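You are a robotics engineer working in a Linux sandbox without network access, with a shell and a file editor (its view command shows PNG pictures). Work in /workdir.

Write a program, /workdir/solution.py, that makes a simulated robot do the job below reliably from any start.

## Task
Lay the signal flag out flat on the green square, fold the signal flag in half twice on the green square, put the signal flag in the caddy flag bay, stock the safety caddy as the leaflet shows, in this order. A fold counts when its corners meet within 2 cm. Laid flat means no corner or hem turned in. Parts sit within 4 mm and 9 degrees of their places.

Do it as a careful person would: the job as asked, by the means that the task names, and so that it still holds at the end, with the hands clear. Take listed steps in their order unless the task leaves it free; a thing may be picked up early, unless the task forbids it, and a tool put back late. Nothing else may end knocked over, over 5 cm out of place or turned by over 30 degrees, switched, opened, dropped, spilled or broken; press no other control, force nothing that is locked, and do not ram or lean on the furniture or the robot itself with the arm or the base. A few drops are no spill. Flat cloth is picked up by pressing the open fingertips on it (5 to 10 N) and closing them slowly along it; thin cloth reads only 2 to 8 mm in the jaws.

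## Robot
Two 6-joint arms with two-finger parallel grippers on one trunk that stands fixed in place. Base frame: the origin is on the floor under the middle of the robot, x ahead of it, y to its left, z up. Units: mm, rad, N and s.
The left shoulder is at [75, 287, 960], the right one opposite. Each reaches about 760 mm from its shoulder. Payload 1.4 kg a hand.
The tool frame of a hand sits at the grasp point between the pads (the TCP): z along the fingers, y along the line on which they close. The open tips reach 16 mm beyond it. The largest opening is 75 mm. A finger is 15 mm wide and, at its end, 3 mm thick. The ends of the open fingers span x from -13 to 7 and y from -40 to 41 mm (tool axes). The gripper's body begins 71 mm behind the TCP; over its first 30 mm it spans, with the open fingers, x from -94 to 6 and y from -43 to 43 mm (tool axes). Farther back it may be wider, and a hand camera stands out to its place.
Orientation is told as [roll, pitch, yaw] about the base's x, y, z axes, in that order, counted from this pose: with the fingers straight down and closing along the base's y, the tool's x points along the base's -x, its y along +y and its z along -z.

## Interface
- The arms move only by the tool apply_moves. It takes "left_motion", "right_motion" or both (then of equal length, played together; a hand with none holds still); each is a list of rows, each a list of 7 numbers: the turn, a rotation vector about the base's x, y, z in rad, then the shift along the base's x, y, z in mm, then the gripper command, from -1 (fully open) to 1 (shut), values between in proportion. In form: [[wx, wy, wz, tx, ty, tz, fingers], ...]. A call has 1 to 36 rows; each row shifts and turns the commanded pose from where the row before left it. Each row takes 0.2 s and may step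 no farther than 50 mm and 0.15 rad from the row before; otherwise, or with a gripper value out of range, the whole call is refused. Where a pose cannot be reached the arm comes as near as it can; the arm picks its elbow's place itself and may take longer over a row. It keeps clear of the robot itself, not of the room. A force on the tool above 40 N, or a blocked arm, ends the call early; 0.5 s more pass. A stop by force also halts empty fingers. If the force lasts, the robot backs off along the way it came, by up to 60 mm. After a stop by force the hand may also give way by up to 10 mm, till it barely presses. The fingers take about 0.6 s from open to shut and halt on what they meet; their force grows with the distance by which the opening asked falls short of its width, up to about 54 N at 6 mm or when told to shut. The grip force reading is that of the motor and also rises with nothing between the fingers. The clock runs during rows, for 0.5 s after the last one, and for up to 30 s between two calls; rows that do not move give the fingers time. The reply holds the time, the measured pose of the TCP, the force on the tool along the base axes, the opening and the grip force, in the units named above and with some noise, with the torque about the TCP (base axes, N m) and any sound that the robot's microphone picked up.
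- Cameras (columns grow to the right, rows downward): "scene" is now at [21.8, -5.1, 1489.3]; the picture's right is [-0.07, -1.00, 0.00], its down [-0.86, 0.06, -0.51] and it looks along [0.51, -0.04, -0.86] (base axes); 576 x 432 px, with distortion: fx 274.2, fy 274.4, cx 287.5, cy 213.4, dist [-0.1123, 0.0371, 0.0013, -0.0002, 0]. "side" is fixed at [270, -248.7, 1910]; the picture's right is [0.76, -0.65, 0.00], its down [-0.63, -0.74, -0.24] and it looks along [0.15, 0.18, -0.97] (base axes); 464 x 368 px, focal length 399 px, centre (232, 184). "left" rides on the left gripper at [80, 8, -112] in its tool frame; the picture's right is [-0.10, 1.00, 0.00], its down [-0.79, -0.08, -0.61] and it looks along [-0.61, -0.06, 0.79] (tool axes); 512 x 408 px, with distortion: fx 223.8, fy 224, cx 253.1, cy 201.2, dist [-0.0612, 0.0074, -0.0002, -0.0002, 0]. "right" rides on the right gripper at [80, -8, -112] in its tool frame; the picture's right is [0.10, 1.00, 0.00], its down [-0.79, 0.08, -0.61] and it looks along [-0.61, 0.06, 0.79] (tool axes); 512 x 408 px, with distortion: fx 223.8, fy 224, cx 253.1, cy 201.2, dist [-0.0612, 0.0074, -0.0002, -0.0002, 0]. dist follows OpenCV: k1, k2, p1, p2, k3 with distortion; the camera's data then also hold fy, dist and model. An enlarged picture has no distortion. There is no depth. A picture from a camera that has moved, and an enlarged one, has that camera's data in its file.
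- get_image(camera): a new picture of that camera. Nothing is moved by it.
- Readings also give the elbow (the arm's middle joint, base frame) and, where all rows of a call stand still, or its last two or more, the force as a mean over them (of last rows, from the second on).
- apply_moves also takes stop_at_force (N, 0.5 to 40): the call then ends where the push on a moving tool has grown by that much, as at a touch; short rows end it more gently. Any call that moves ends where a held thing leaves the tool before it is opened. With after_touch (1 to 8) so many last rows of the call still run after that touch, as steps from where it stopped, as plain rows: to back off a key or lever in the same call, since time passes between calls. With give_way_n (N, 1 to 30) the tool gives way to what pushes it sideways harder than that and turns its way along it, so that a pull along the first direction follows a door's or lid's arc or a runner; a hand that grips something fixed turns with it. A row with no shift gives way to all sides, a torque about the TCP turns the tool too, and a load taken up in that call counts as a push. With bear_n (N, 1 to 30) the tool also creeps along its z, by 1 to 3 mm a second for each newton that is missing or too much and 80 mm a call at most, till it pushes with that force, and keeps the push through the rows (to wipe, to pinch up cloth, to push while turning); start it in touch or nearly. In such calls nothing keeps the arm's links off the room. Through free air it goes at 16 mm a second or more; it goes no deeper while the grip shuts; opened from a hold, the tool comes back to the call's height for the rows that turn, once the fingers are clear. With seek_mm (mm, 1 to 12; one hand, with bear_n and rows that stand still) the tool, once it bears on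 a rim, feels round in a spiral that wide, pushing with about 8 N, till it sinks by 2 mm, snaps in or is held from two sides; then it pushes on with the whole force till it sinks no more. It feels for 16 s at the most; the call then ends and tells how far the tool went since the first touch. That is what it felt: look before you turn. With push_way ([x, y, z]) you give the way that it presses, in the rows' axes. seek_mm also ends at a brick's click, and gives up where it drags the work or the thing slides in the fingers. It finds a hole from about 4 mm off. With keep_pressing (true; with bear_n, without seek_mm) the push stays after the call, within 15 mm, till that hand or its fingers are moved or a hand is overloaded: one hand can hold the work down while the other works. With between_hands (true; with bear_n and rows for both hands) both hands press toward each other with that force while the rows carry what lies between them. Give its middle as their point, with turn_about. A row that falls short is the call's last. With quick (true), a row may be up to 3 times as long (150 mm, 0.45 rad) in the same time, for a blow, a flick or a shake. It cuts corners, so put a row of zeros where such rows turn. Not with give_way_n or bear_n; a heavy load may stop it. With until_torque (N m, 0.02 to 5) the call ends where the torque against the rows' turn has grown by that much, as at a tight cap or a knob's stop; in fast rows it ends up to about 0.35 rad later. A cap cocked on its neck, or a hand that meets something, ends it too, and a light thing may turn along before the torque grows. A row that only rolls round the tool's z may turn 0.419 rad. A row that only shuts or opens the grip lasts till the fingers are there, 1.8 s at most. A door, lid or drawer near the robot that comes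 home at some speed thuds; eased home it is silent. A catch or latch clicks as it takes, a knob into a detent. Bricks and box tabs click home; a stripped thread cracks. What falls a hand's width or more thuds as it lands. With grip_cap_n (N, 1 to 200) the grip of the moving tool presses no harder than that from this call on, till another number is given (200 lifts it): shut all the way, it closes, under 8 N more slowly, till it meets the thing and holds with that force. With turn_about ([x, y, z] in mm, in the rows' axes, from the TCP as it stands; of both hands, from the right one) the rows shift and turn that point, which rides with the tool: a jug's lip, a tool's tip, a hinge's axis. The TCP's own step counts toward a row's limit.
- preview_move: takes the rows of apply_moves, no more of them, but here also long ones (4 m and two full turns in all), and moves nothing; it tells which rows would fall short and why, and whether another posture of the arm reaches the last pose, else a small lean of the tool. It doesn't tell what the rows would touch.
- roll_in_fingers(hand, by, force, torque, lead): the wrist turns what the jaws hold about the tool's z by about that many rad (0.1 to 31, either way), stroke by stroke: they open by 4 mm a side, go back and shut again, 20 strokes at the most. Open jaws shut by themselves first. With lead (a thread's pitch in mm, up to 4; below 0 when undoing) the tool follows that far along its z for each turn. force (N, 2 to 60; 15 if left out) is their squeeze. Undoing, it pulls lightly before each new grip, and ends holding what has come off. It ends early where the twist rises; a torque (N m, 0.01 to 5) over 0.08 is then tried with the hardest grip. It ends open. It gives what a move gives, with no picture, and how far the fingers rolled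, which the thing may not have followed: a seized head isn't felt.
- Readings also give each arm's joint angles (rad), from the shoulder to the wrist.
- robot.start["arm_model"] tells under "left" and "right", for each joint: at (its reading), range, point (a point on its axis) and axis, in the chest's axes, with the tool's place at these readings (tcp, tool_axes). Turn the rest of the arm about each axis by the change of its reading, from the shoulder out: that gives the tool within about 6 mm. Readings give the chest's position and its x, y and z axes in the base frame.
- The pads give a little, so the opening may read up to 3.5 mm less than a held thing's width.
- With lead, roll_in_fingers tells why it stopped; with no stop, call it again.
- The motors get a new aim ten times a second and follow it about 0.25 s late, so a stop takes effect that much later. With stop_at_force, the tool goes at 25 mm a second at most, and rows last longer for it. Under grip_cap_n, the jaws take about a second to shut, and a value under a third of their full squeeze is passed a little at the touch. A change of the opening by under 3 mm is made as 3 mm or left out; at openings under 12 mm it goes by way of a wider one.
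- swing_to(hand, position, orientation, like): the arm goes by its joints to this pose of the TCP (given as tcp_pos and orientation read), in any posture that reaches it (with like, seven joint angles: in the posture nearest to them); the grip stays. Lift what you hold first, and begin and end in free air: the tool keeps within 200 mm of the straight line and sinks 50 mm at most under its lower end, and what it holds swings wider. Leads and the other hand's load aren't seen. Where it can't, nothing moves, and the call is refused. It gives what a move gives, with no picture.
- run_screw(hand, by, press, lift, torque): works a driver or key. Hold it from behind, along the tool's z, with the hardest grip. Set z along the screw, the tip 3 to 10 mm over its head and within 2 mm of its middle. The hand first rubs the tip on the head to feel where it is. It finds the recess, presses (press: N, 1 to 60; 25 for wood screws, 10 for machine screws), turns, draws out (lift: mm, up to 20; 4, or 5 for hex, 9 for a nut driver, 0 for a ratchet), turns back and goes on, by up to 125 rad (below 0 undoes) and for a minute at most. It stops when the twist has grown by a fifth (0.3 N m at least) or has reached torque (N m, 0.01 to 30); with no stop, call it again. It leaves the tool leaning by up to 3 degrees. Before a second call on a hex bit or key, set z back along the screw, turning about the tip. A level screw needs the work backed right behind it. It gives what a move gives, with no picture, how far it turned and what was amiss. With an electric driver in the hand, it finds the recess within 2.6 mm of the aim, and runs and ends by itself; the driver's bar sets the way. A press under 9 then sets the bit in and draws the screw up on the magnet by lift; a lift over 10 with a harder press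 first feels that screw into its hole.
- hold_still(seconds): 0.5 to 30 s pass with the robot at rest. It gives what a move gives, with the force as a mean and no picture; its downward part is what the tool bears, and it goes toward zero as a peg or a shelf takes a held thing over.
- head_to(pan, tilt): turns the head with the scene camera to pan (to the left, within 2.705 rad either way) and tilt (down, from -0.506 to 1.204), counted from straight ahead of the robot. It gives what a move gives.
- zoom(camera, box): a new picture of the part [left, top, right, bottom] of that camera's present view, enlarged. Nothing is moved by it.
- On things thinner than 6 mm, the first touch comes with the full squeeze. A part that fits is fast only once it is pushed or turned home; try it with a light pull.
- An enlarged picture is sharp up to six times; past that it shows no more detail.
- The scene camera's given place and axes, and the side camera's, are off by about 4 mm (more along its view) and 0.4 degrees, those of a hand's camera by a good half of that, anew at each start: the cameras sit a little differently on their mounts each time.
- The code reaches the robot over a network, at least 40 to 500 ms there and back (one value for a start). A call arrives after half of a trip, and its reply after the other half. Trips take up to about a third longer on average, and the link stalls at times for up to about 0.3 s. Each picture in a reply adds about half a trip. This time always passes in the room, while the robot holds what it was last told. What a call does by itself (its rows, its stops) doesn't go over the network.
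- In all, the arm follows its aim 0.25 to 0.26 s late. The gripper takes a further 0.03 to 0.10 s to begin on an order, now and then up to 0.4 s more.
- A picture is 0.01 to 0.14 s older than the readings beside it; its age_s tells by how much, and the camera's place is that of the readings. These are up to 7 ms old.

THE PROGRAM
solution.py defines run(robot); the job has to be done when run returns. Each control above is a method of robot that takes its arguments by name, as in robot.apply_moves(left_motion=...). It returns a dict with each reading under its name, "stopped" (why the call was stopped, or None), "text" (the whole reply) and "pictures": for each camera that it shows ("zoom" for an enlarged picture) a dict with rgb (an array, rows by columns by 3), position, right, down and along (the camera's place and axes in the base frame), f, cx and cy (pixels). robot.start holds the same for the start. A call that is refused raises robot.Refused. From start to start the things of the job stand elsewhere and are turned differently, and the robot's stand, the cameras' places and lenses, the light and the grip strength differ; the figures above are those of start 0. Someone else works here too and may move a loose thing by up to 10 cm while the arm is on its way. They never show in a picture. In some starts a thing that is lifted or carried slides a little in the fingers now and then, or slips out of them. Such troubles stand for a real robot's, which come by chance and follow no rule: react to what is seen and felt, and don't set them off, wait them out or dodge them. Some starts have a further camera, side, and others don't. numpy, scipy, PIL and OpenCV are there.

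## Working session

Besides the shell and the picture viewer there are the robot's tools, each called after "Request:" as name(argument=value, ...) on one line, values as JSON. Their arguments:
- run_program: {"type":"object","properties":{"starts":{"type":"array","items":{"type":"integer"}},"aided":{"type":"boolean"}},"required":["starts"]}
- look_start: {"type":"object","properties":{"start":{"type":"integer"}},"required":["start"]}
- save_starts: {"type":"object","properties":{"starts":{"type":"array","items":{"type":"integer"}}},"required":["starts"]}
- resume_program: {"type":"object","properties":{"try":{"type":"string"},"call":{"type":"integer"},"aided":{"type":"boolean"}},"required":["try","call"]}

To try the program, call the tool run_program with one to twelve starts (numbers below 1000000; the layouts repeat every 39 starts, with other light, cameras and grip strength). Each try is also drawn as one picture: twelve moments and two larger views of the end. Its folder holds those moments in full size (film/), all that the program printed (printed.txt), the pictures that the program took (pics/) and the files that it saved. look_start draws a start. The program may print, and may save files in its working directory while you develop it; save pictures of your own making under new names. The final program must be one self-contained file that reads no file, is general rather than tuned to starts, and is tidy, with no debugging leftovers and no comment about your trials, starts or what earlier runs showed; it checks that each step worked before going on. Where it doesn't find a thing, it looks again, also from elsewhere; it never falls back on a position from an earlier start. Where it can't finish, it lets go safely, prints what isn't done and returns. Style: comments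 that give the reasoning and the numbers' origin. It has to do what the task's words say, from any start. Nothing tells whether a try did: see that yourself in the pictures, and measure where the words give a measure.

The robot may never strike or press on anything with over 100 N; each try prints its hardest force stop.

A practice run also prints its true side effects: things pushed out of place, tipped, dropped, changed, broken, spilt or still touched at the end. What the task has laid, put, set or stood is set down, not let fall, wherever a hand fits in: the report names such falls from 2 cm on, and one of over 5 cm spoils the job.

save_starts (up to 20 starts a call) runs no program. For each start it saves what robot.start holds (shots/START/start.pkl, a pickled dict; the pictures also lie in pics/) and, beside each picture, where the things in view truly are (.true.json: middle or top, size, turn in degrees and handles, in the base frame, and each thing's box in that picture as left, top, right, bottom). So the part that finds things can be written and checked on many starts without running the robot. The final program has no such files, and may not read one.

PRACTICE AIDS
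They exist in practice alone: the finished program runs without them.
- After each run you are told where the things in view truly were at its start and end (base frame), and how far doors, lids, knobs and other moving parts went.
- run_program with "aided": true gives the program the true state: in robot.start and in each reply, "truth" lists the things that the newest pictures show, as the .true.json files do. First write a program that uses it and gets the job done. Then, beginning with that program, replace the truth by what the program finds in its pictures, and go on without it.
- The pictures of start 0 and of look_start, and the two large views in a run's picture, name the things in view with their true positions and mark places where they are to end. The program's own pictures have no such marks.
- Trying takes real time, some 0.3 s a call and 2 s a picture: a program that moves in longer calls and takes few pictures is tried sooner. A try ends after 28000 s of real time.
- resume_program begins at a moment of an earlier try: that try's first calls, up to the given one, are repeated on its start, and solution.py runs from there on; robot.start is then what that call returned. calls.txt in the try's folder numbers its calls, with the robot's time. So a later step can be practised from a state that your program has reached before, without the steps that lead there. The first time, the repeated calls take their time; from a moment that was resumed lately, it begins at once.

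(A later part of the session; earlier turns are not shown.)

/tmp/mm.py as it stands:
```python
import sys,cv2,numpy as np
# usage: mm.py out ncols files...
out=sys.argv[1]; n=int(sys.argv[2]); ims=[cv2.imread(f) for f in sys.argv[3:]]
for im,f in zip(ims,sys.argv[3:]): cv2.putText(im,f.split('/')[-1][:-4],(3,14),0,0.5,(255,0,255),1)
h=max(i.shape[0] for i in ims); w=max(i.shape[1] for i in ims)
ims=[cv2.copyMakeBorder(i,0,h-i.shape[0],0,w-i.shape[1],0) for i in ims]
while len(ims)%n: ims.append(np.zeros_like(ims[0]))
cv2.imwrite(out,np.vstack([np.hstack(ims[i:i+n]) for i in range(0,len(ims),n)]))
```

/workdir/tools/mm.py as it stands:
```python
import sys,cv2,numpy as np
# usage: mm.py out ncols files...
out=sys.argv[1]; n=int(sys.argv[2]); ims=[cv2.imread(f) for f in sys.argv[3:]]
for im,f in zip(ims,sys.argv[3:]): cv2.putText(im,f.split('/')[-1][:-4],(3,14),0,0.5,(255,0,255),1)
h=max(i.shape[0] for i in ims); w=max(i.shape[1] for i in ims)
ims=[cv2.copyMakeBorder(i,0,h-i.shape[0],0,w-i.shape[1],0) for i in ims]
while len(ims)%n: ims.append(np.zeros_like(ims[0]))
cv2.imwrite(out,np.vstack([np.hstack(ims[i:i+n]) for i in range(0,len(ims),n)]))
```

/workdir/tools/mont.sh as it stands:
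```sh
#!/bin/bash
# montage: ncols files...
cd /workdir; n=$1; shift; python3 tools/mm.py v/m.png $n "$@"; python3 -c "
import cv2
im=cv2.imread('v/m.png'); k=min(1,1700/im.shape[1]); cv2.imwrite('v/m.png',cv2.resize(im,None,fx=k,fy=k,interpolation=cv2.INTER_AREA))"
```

View /workdir/v/m.png

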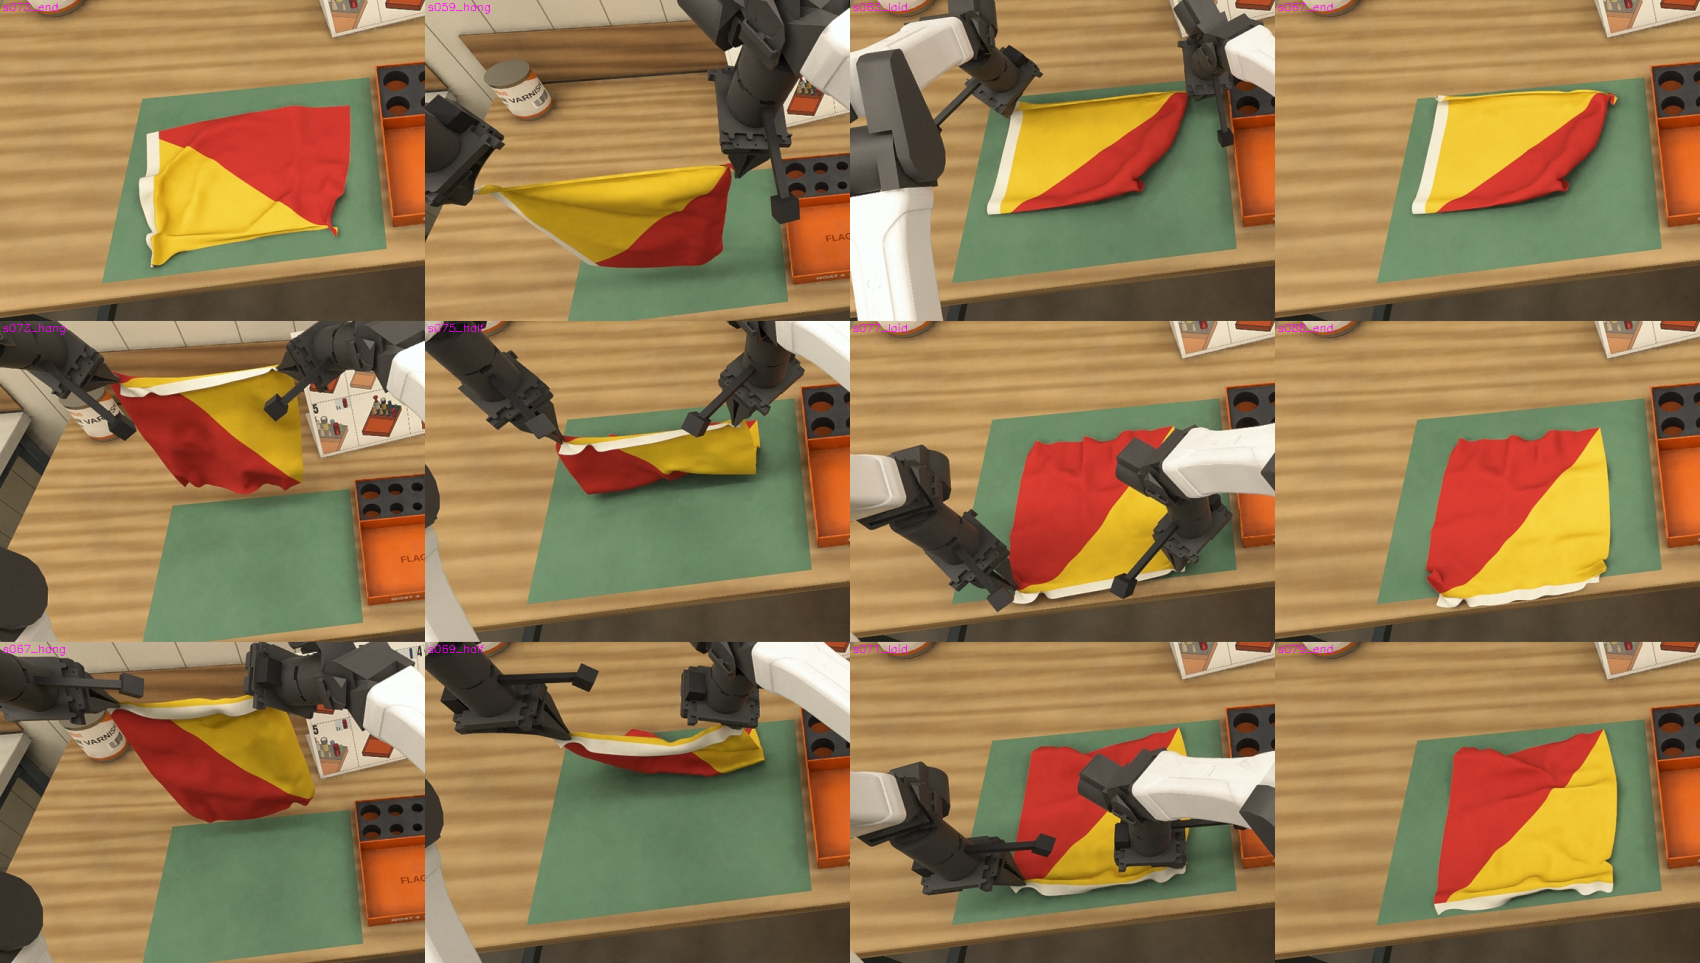

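```bash
cd /workdir; cat dev/e4.py dev/e14.py dev/e38.py dev/e39.py; grep -h snap runs/008_start0/log.txt runs/019_start0/log.txt runs/047_start0/log.txt | cut -c1-150; tools/mont.sh 5 runs/008_start0/s*_{up,k0.5,k1,end}.png runs/019_start0/s*_{o22,o10,o58,end,C}.png runs/045_start0/s*_{g55,g38,up2}.png runs/047_start0/s*_{k1,k3}.png
```

```text
def run(robot):
    b=start_up(robot); L=b.left; snap_sq(b,'start'); mark(b)
    A,B,C,D=world(b,ROBOT.truth['signal flag']['own_corners'])
    e=unit(B-C); n=np.array([e[1],-e[0]]); n*=np.sign(n@(C-A)); n*=-1 if n[1]>0 else 1
    LOG(e,n)
    xy=C+e*110+n*20
    R=level_axes(L,xy,heading(e)); pinch(b,L,xy,R)
    u=unit(D-A); v=np.array([u[1],-u[0]])
    end=D+v*360-u*110
    for k in (.25,.5,.75,1):
        q=xy+(end-xy)*k; z=20+90*math.sin(math.pi*k)+(30 if k==1 else 0)
        s=L.go(tcp_for(at_height(q,z),R),R,step=15); LOG(tip_of(L),L.gap,s); snap_sq(b,'k%g'%k)
    L.fingers(50); snap_sq(b,'open'); b.park(L); snap_sq(b,'end'); mark(b)
def run(robot):
    b=restore(robot,'009_start0',38); L,R=b.left,b.right; snap_sq(b,'start'); arm=L
    A,B,C,D=corners(b); u=unit(D-A); v=np.array([u[1],-u[0]])
    f=unit(B-C); g=np.array([-f[1],f[0]]); d=unit(f+g)
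    xy=C+d*6; RL=level_axes(L,xy,heading(d))
    press(b,L,xy,RL,56,5); snap_tips(b,arm,'down')
    for o in (38,22,10):
        arm.fingers(o,rows=2,rest=0,bear_n=5,push_way=[0,0,-1]); LOG('shut',o,tip_of(arm),arm.force,arm.gap); snap_tips(b,arm,'o%d'%o); mark(b)
    for o in (30,45,58):
        arm.fingers(o,rows=2,rest=0,bear_n=5,push_way=[0,0,-1]); LOG('open',o,tip_of(arm),arm.force,arm.gap); snap_tips(b,arm,'o%d'%o); mark(b)
    s=arm.shift([0,0,12],step=6,rest=2); arm.resume_from_reading(); LOG('up',tip_of(arm),arm.force,arm.gap,s); snap_tips(b,arm,'up'); mark(b)
    b.park(L); snap_sq(b,'end'); snap_at(b,at_height(C,0),'C',80)
def run(robot):
    b=restore(robot,'009_start0',38); L,R=b.left,b.right; snap_sq(b,'start'); G=Gp(b)
    A,B,C,D,u,v=flag_axes(b); a=C+20*v
    R0=way_axes(L,[a],heading(v),slack=.15); press(b,L,a,R0,75,5); snap_tips(b,L,'down'); mark(b)
    for o0,o1 in ((75,55),(55,38)):
        os_=list(np.linspace(o0,o1,6)[1:])+[o1]
        L.play([L.aim]*6,os_,bear_n=5,push_way=[0,0,-1]); LOG('gap',L.gap,L.tip); snap_tips(b,L,'g%d'%o1); LOG(ROBOT.truth['signal flag']['own_corners'])
    mark(b)
    L.shift([0,0,14],step=4,rest=2); L.resume_from_reading(); LOG(L.tip); snap_tips(b,L,'up1'); LOG(ROBOT.truth['signal flag']['own_corners'])
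    L.shift([0,0,12],step=4,rest=2); LOG(L.tip); snap_tips(b,L,'up2'); LOG(ROBOT.truth['signal flag']['own_corners']); mark(b)
    up(L); aside(b,L); snap_sq(b,'end')
def run(robot):
    b=restore(robot,'045_start0',52); L,R=b.left,b.right; G=Gp(b)
    T=lambda: LOG(L.tip,L.gap,ROBOT.truth['signal flag']['own_corners'],ROBOT.truth['signal flag']['top_z'])
    p0,R0=L.aim
    L.play([(p0+[0,0,z],R0) for z in (2,4,6,8,10,12,12)],[34,30,26,22,18,18,18]); snap_tips(b,L,'a'); T(); mark(b)
    L.play([L.aim],[0]); snap_tips(b,L,'c'); T(); mark(b)
    if L.gap<.3: return
    R0=L.aimed[1]
    for k,(xy,h) in enumerate((((560,190),90),((590,110),120),((610,50),80),((620,10),30))):
        L.go(tcp_for(at_height(xy,h),R0),R0,step=10); snap_sq(b,'k%d'%k); LOG(L.tip,L.gap)
    mark(b)
  28 #22 snap start [[326.0, 320.0, 740.0], [334.0, 25.0, 740.0], [550.0, 239.0, 741.0], [629.0, 351.0, 740.0]] 769.0 0.74
  77 #32 snap up [[331.0, 316.0, 741.0], [366.0, 44.0, 740.0], [510.0, 223.0, 741.0], [621.0, 332.0, 740.0]] 799.0 0.61
  85 #34 snap k0.25 [[353.0, 249.0, 740.0], [412.0, 50.0, 740.0], [523.0, 186.0, 767.0], [603.0, 310.0, 740.0]] 839.0 0.48
  93 #36 snap k0.5 [[365.0, 216.0, 740.0], [447.0, 58.0, 740.0], [529.0, 164.0, 788.0], [606.0, 280.0, 740.0]] 874.0 0.39
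 102 #38 snap k0.75 [[361.0, 206.0, 740.0], [448.0, 34.0, 741.0], [509.0, 175.0, 758.0], [613.0, 273.0, 740.0]] 835.0 0.37
 111 #40 snap k1 [[358.0, 200.0, 740.0], [441.0, 32.0, 761.0], [505.0, 185.0, 751.0], [615.0, 274.0, 740.0]] 811.0 0.38
 127 #42 snap open [[357.0, 199.0, 740.0], [441.0, 32.0, 758.0], [509.0, 187.0, 750.0], [615.0, 275.0, 740.0]] 809.0 0.38
 133 #44 snap end [[357.0, 199.0, 740.0], [441.0, 32.0, 758.0], [510.0, 188.0, 749.0], [616.0, 275.0, 740.0]] 809.0 0.38
   1 #39 snap start [[326.0, 320.0, 740.0], [334.0, 25.0, 740.0], [550.0, 239.0, 741.0], [629.0, 351.0, 740.0]] 769.0 0.74
  70 #60 snap end [[353.0, 330.0, 740.0], [342.0, 37.0, 740.0], [547.0, 236.0, 748.0], [607.0, 341.0, 740.0]] 770.0 0.64
  71 #61 snap C [[353.0, 330.0, 740.0], [342.0, 37.0, 740.0], [547.0, 236.0, 748.0], [607.0, 341.0, 740.0]] 770.0 0.64
  43 #58 snap k0 [[336.0, 324.0, 740.0], [338.0, 114.0, 740.0], [575.0, 185.0, 843.0], [633.0, 343.0, 740.0]] 858.0 0.65
  61 #60 snap k1 [[336.0, 321.0, 740.0], [356.0, 126.0, 741.0], [584.0, 110.0, 855.0], [633.0, 348.0, 740.0]] 870.0 0.68
  75 #62 snap k2 [[337.0, 321.0, 740.0], [370.0, 131.0, 747.0], [609.0, 51.0, 819.0], [633.0, 348.0, 740.0]] 834.0 0.72
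  90 #64 snap k3 [[347.0, 315.0, 740.0], [389.0, 118.0, 765.0], [620.0, 11.0, 771.0], [642.0, 336.0, 740.0]] 787.0 0.75
```

View /workdir/v/m.png

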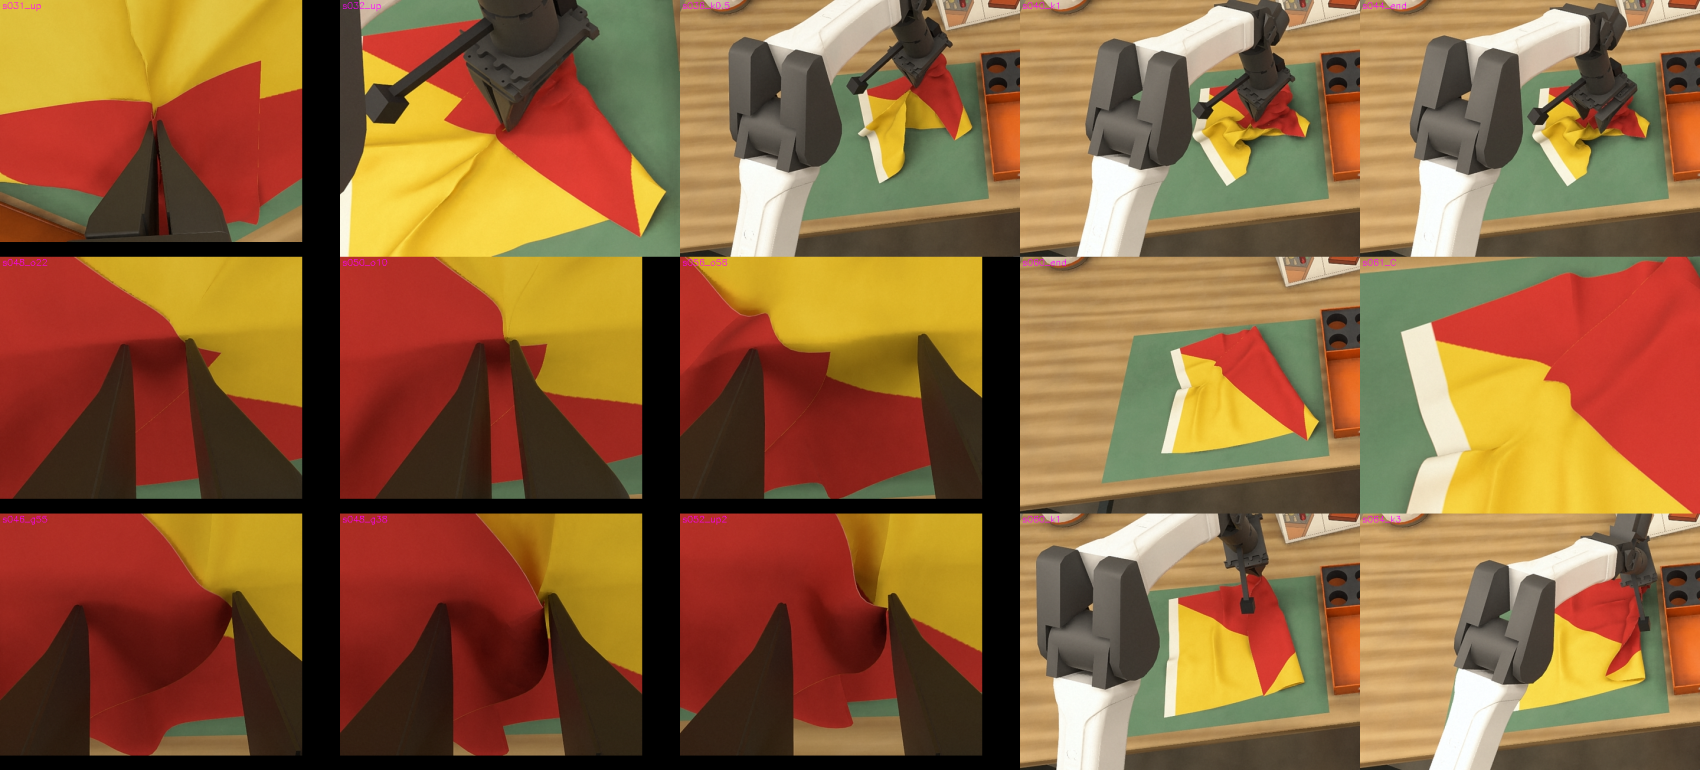

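```bash
cd /workdir; cut -c1-200 runs/045_start0/log.txt runs/047_start0/log.txt runs/033_start0/log.txt; cat dev/e27.py; tools/mont.sh 4 runs/047_start0/s*_{k0,k1,k2,k3}.png runs/033_start0/s[0-9]*.png
```

```text
   2 #39 snap start [[326.0, 320.0, 740.0], [334.0, 25.0, 740.0], [550.0, 239.0, 741.0], [629.0, 351.0, 740.0]] 769.0 0.74
  18 #43 down [543.86 220.38 737.95] [-2.43  0.2   4.89] [0.13 0.01 0.01]
  21 #44 MARK 
  36 #45 gap 54.1 [546.45 221.53 738.3 ]
  38 #46 [[336.0, 323.0, 740.0], [343.0, 28.0, 740.0], [551.0, 243.0, 741.0], [629.0, 344.0, 740.0]]
  50 #47 gap 36.8 [547.34 221.23 738.51]
  53 #48 [[342.0, 324.0, 740.0], [348.0, 30.0, 740.0], [554.0, 232.0, 741.0], [633.0, 333.0, 740.0]]
  53 #48 MARK 
  62 #49 [544.91 221.2  743.53]
  64 #50 [[339.0, 324.0, 740.0], [348.0, 30.0, 740.0], [550.0, 232.0, 744.0], [637.0, 332.0, 740.0]]
  71 #51 [545.37 221.64 755.48]
  73 #52 [[336.0, 325.0, 740.0], [348.0, 30.0, 740.0], [550.0, 233.0, 755.0], [634.0, 340.0, 740.0]]
  73 #52 MARK 
  85 #55 snap end [[336.0, 325.0, 740.0], [348.0, 30.0, 740.0], [552.0, 246.0, 741.0], [634.0, 340.0, 740.0]] 766.0 0.67
  18 #54 [545.76 221.69 768.29] 19.0 [[336.0, 325.0, 740.0], [347.0, 32.0, 740.0], [550.0, 226.0, 767.0], [634.0, 341.0, 740.0]] 779.0
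  18 #54 MARK 
  27 #56 [545.66 221.69 768.7 ] 1.8 [[336.0, 325.0, 740.0], [345.0, 37.0, 740.0], [551.0, 215.0, 764.0], [634.0, 341.0, 740.0]] 778.0
  27 #56 MARK 
  43 #58 snap k0 [[336.0, 324.0, 740.0], [338.0, 114.0, 740.0], [575.0, 185.0, 843.0], [633.0, 343.0, 740.0]] 858.0 0.65
  43 #58 [558.18 191.83 830.42] 1.8
  61 #60 snap k1 [[336.0, 321.0, 740.0], [356.0, 126.0, 741.0], [584.0, 110.0, 855.0], [633.0, 348.0, 740.0]] 870.0 0.68
  61 #60 [591.05 110.09 866.95] 1.8
  75 #62 snap k2 [[337.0, 321.0, 740.0], [370.0, 131.0, 747.0], [609.0, 51.0, 819.0], [633.0, 348.0, 740.0]] 834.0 0.72
  75 #62 [606.1   54.11 822.39] 1.8
  90 #64 snap k3 [[347.0, 315.0, 740.0], [389.0, 118.0, 765.0], [620.0, 11.0, 771.0], [642.0, 336.0, 740.0]] 787.0 0.75
  90 #64 [618.04  13.01 775.2 ] 1.8
  90 #64 MARK 
 140 #60 snap 0 [[357.0, 378.0, 1108.0], [352.0, 41.0, 1104.0], [433.0, 183.0, 880.0], [400.0, 371.0, 818.0]] 1108.0 0.13
 151 #62 snap 5s [[357.0, 378.0, 1109.0], [352.0, 41.0, 1104.0], [434.0, 180.0, 879.0], [401.0, 371.0, 818.0]] 1109.0 0.13
 159 #65 both [ 348.37  392.46 1091.75] [ 350.92   41.81 1090.85] 0.8 1.3 [-0.85 -0.83 -1.52] [2.03 3.11 2.23] None
 160 #66 snap taut [[356.0, 384.0, 1109.0], [350.0, 35.0, 1098.0], [473.0, 110.0, 864.0], [399.0, 376.0, 818.0]] 1109.0 0.1
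 164 #67 STOPPED out of reach
 164 #67 shake out of reach 0.8 1.3
 166 #68 snap shx [[433.0, 386.0, 1111.0], [372.0, 38.0, 1103.0], [506.0, 98.0, 869.0], [448.0, 378.0, 819.0]] 1111.0 0.12
 190 #70 snap 3s [[433.0, 386.0, 1110.0], [372.0, 38.0, 1103.0], [500.0, 68.0, 863.0], [472.0, 371.0, 819.0]] 1110.0 0.11
 198 #71 STOPPED out of reach
 198 #71 shake out of reach 0.8 1.3
 200 #72 snap shz [[433.0, 386.0, 1110.0], [372.0, 37.0, 1101.0], [498.0, 65.0, 859.0], [470.0, 374.0, 819.0]] 1110.0 0.11
 206 #74 MARK 
def shake(b,steps):
    ps={a:[] for a in (b.left,b.right)}
    for a in ps:
        ps[a]=[(a.aim[0]+np.array(s,float),a.aim[1]) for s in steps]
    s=play({a:(ps[a],[0]*len(steps)) for a in ps},quick=True); LOG('shake',s,b.left.gap,b.right.gap)
def run(robot):
    b=restore(robot,'032_start0',59); L,R=b.left,b.right; G=Gp(b)
    snap_hang(b,'0'); L.rest(5); snap_hang(b,'5s'); snap_side(b,G(-100,0,200),'5s',r=220)
    RL,RR=L.aimed[1],R.aimed[1]
    both(b,[G(-130,175,350)],[G(-130,-175,350)],RL,RR,rest=5); snap_hang(b,'taut')
    shake(b,[(0,0,0),(100,0,0),(100,0,0),(0,0,0),(0,0,0),(100,0,0),(100,0,0),(0,0,0),(0,0,0),(0,0,0),(0,0,0)]); snap_hang(b,'shx')
    L.rest(3); snap_hang(b,'3s')
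    shake(b,[(0,0,0),(0,0,100),(0,0,100),(0,0,0),(0,0,0),(0,0,100),(0,0,100),(0,0,0),(0,0,0),(0,0,0),(0,0,0)]); snap_hang(b,'shz')
    snap_side(b,G(-100,0,200),'end',r=220); mark(b)
```

View /workdir/v/m.png

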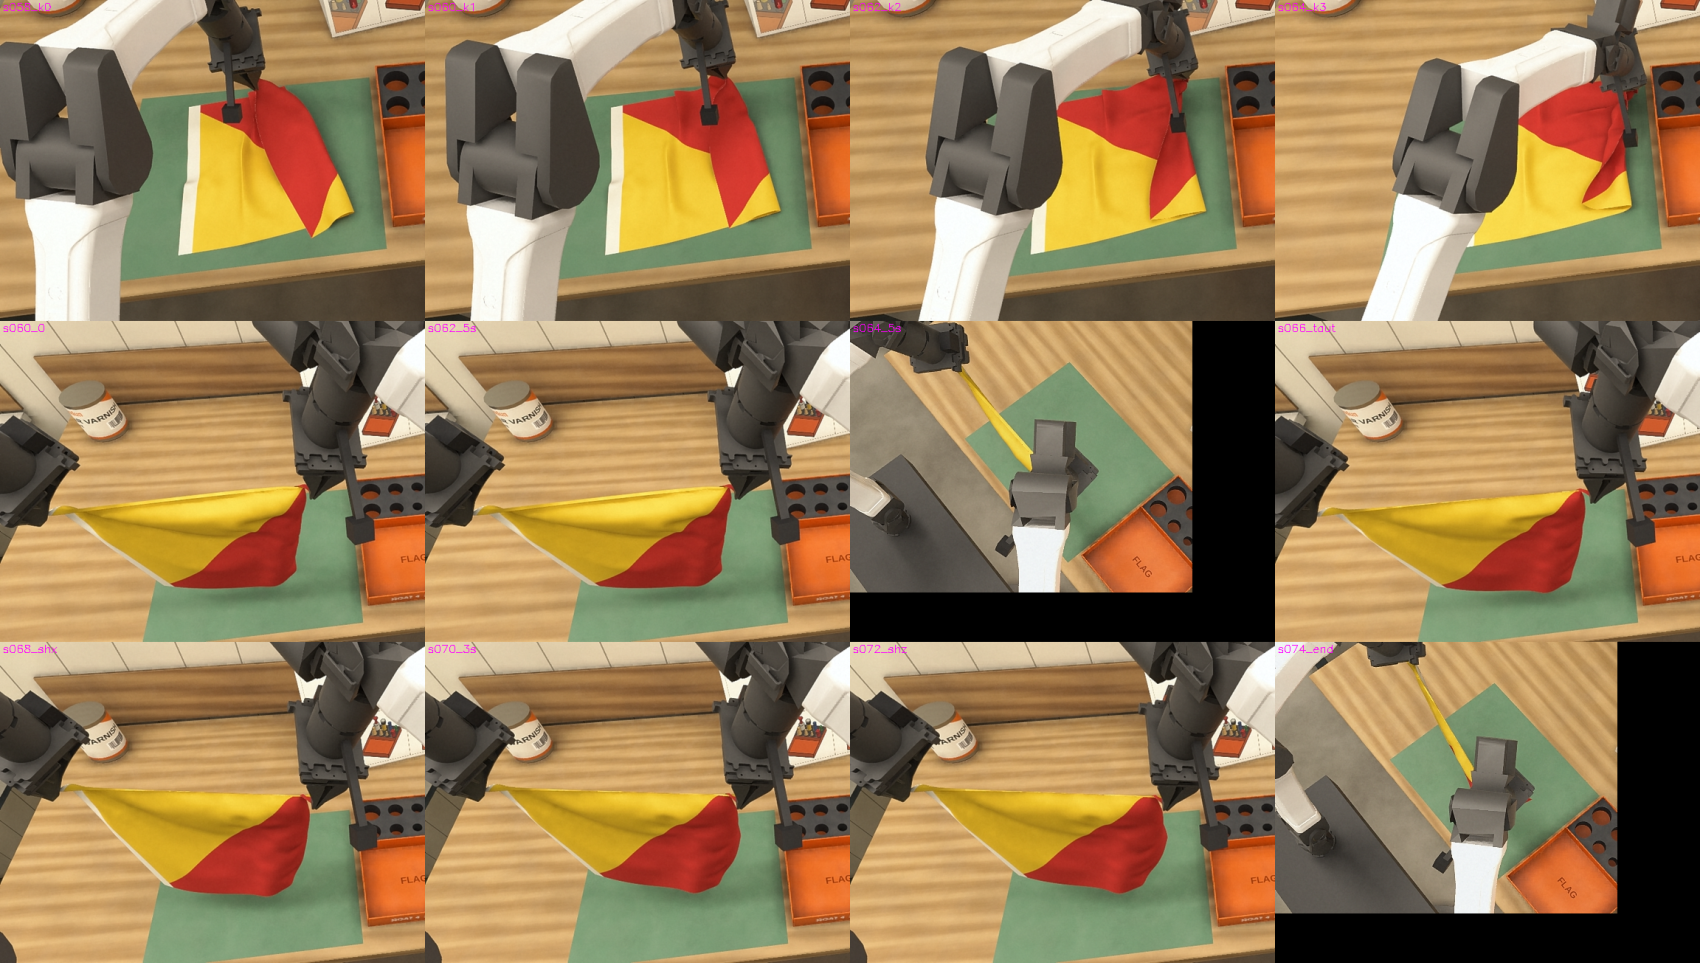

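```bash
cd /workdir; cat dev/e58.py dev/e61.py; grep -h snap runs/070_start0/log.txt runs/073_start0/log.txt runs/074_start0/log.txt runs/075_start0/log.txt| cut -c1-120; tools/mont.sh 5 runs/070_start0/s*_{start,p2,p4,p6,p8}.png runs/073_start0/s*_{edge,q20,q50,q70,end}.png runs/074_start0/s*_{turned,edge,q00,p1,end}.png
```

```text
def run(robot):
    b=restore(robot,'069_start0',65); L,R=b.left,b.right; G=Gp(b); snap_w(b,'start'); xe=G(0,0,0)[0]-217
    c,r=mass(b); a=np.array([c[0]+70,c[1]-10]); R0=tool_axes(L.azimuth(a)+.15)
    pose=lambda x,z:L.leaned(tcp_for(np.r_[x,a[1],z],R0),R0,slack=.14)
    press(b,L,a,pose(a[0],TABLE)[1],0,3); x0=a[0]
    for j,x in enumerate((xe+165,xe+110,xe+75,xe+45,xe+20,xe+110,xe+200,xe+290,xe+350)):
        z=(L.aimed[0]+L.aimed[1]@TIP_IN_TOOL)[2]; n=math.ceil(abs(x-x0)/3)
        s=L.play([L.calibration.reading(*pose(q,z)) for q in np.linspace(x0,x,n+1)[1:]],bear_n=3.5,push_way=[0,0,-1]); x0=x; LOG('glide',L.tip,L.force,s)
        snap_w(b,'p%d'%j,c=(400,380)); mark(b)
    off(L); aside(b,L); snap_w(b,'end',c=(480,380)); mark(b,'e')
def run(robot):
    b=restore(robot,'069_start0',65); L,R=b.left,b.right; G=Gp(b); snap_w(b,'start'); xe=G(0,0,0)[0]-217
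    near,far,n,dep,ang,l=fold_line(b); c,r=mass(b); xf=(near[0]+far[0])/2; LOG(near,far,c)
    tow(b,L,[xe-20-xf,0],0,ahead=25); snap_w(b,'edge'); mark(b,'edge')
    near,far,n,dep,ang,l=fold_line(b); c,r=mass(b); xf=(near[0]+far[0])/2; A,B,C,D,u,v=flag_axes(b); LOG(near,far,c)
    k=(c[1]-A[1])/u[1]; a=A+k*u+22*v; LOG('a',a,k)
    R0=tool_axes(L.azimuth(a)); press(b,L,a,R0,0,3)
    t0=L.tip[:2]; s=0
    for j in range(9):
        d=(60 if j==0 else 15); slide(b,L,[-1,0],(d,),tag='q%d'%j); s+=d
        if ROBOT.truth['signal flag']['own_corners'][2][2]<650: break
    mark(b,'dropped')
    slide(b,L,[1,-.05],(30,70,130,200,280))
    off(L); aside(b,L); snap_w(b,'end',c=(480,380)); mark(b,'e')
 161 #66 snap start [[689,515,740],[427,618,740],[529,331,741],[602,222,740]] 767.0 0.73
 199 #74 snap p0 [[581,491,740],[338,631,740],[397,332,741],[455,215,740]] 766.0 0.73
 220 #76 snap p1 [[535,468,743],[298,629,743],[342,329,742],[401,218,740]] 770.0 0.65
 235 #78 snap p2 [[496,479,743],[274,642,621],[268,371,493],[375,219,740]] 768.0 0.5
 242 #80 snap p3 [[463,487,742],[286,631,580],[269,358,466],[350,220,740]] 766.0 0.42
 250 #82 snap p4 [[426,504,743],[278,594,523],[262,342,453],[328,224,740]] 760.0 0.36
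 267 #84 snap p5 [[465,531,740],[258,522,552],[228,385,531],[384,239,740]] 758.0 0.49
 293 #86 snap p6 [[554,528,740],[248,515,644],[217,373,636],[456,243,740]] 760.0 0.6
 328 #88 snap p7 [[620,528,740],[244,499,732],[232,351,752],[526,242,740]] 759.0 0.67
 353 #90 snap p8 [[676,530,740],[299,494,740],[291,344,752],[584,243,740]] 762.0 0.67
 367 #94 snap end [[677,530,740],[300,494,740],[292,344,752],[591,240,740]] 759.0 0.68
   1 #66 snap start [[689,515,740],[427,618,740],[529,331,741],[602,222,740]] 767.0 0.73
  50 #76 snap edge [[559,514,740],[296,617,740],[399,330,741],[472,221,740]] 765.0 0.73
  85 #85 snap q00 [[490,405,741],[295,611,740],[378,322,761],[462,260,740]] 787.0 0.54
  95 #87 snap q10 [[493,408,741],[291,611,740],[378,322,753],[463,258,740]] 786.0 0.55
 107 #89 snap q20 [[495,411,741],[289,611,741],[376,321,749],[462,253,740]] 785.0 0.57
 116 #91 snap q30 [[496,413,741],[287,611,742],[373,321,747],[460,251,740]] 784.0 0.56
 125 #93 snap q40 [[495,416,742],[283,610,742],[369,320,746],[456,247,740]] 782.0 0.57
 136 #95 snap q50 [[484,431,745],[281,604,708],[350,322,744],[448,249,740]] 775.0 0.5
 149 #97 snap q60 [[467,442,757],[270,596,671],[332,323,754],[442,249,740]] 772.0 0.46
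 159 #99 snap q70 [[447,457,753],[254,584,559],[244,291,495],[405,234,740]] 761.0 0.4
 167 #101 snap p0 [[463,464,743],[284,588,572],[254,305,497],[402,227,740]] 761.0 0.42
 177 #103 snap p1 [[506,458,740],[278,603,623],[230,343,535],[414,223,740]] 762.0 0.53
 191 #105 snap p2 [[564,454,740],[267,602,682],[220,407,603],[455,220,740]] 763.0 0.66
 209 #107 snap p3 [[598,450,740],[262,597,718],[222,411,643],[488,218,740]] 762.0 0.73
 232 #109 snap p4 [[641,450,740],[291,593,740],[214,411,717],[529,215,740]] 762.0 0.81
 241 #113 snap end [[641,450,740],[291,593,740],[213,410,718],[529,215,740]] 763.0 0.81
   1 #193 snap start [[300,421,740],[332,172,740],[631,218,741],[603,460,740]] 760.0 0.84
  29 #200 snap m0 [[351,400,740],[386,151,740],[685,202,741],[653,442,740]] 760.0 0.84
 177 #218 snap turned [[659,579,740],[410,572,740],[428,270,741],[668,274,740]] 757.0 0.83
 223 #227 snap edge [[580,564,740],[331,573,740],[331,270,741],[570,259,740]] 757.0 0.83
 250 #234 snap q00 [[538,563,740],[275,564,626],[224,300,649],[532,258,740]] 747.0 0.74
 259 #236 snap p0 [[556,566,740],[257,565,646],[255,273,640],[551,260,740]] 745.0 0.81
 273 #238 snap p1 [[594,567,740],[258,564,681],[258,277,677],[589,262,740]] 747.0 0.92
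 291 #240 snap p2 [[652,566,740],[273,569,740],[264,281,739],[642,261,740]] 752.0 1.0
 306 #242 snap p3 [[715,568,740],[336,566,740],[331,277,740],[710,263,740]] 752.0 1.0
 313 #246 snap end [[715,568,740],[337,566,740],[332,277,740],[710,263,740]] 751.0 1.0
 260 #247 snap start [[715,568,740],[337,566,740],[332,277,740],[710,263,740]] 751.0 1.0
 347 #260 snap placed [[325,398,740],[314,24,740],[605,7,740],[629,385,740]] 753.0 1.0
```

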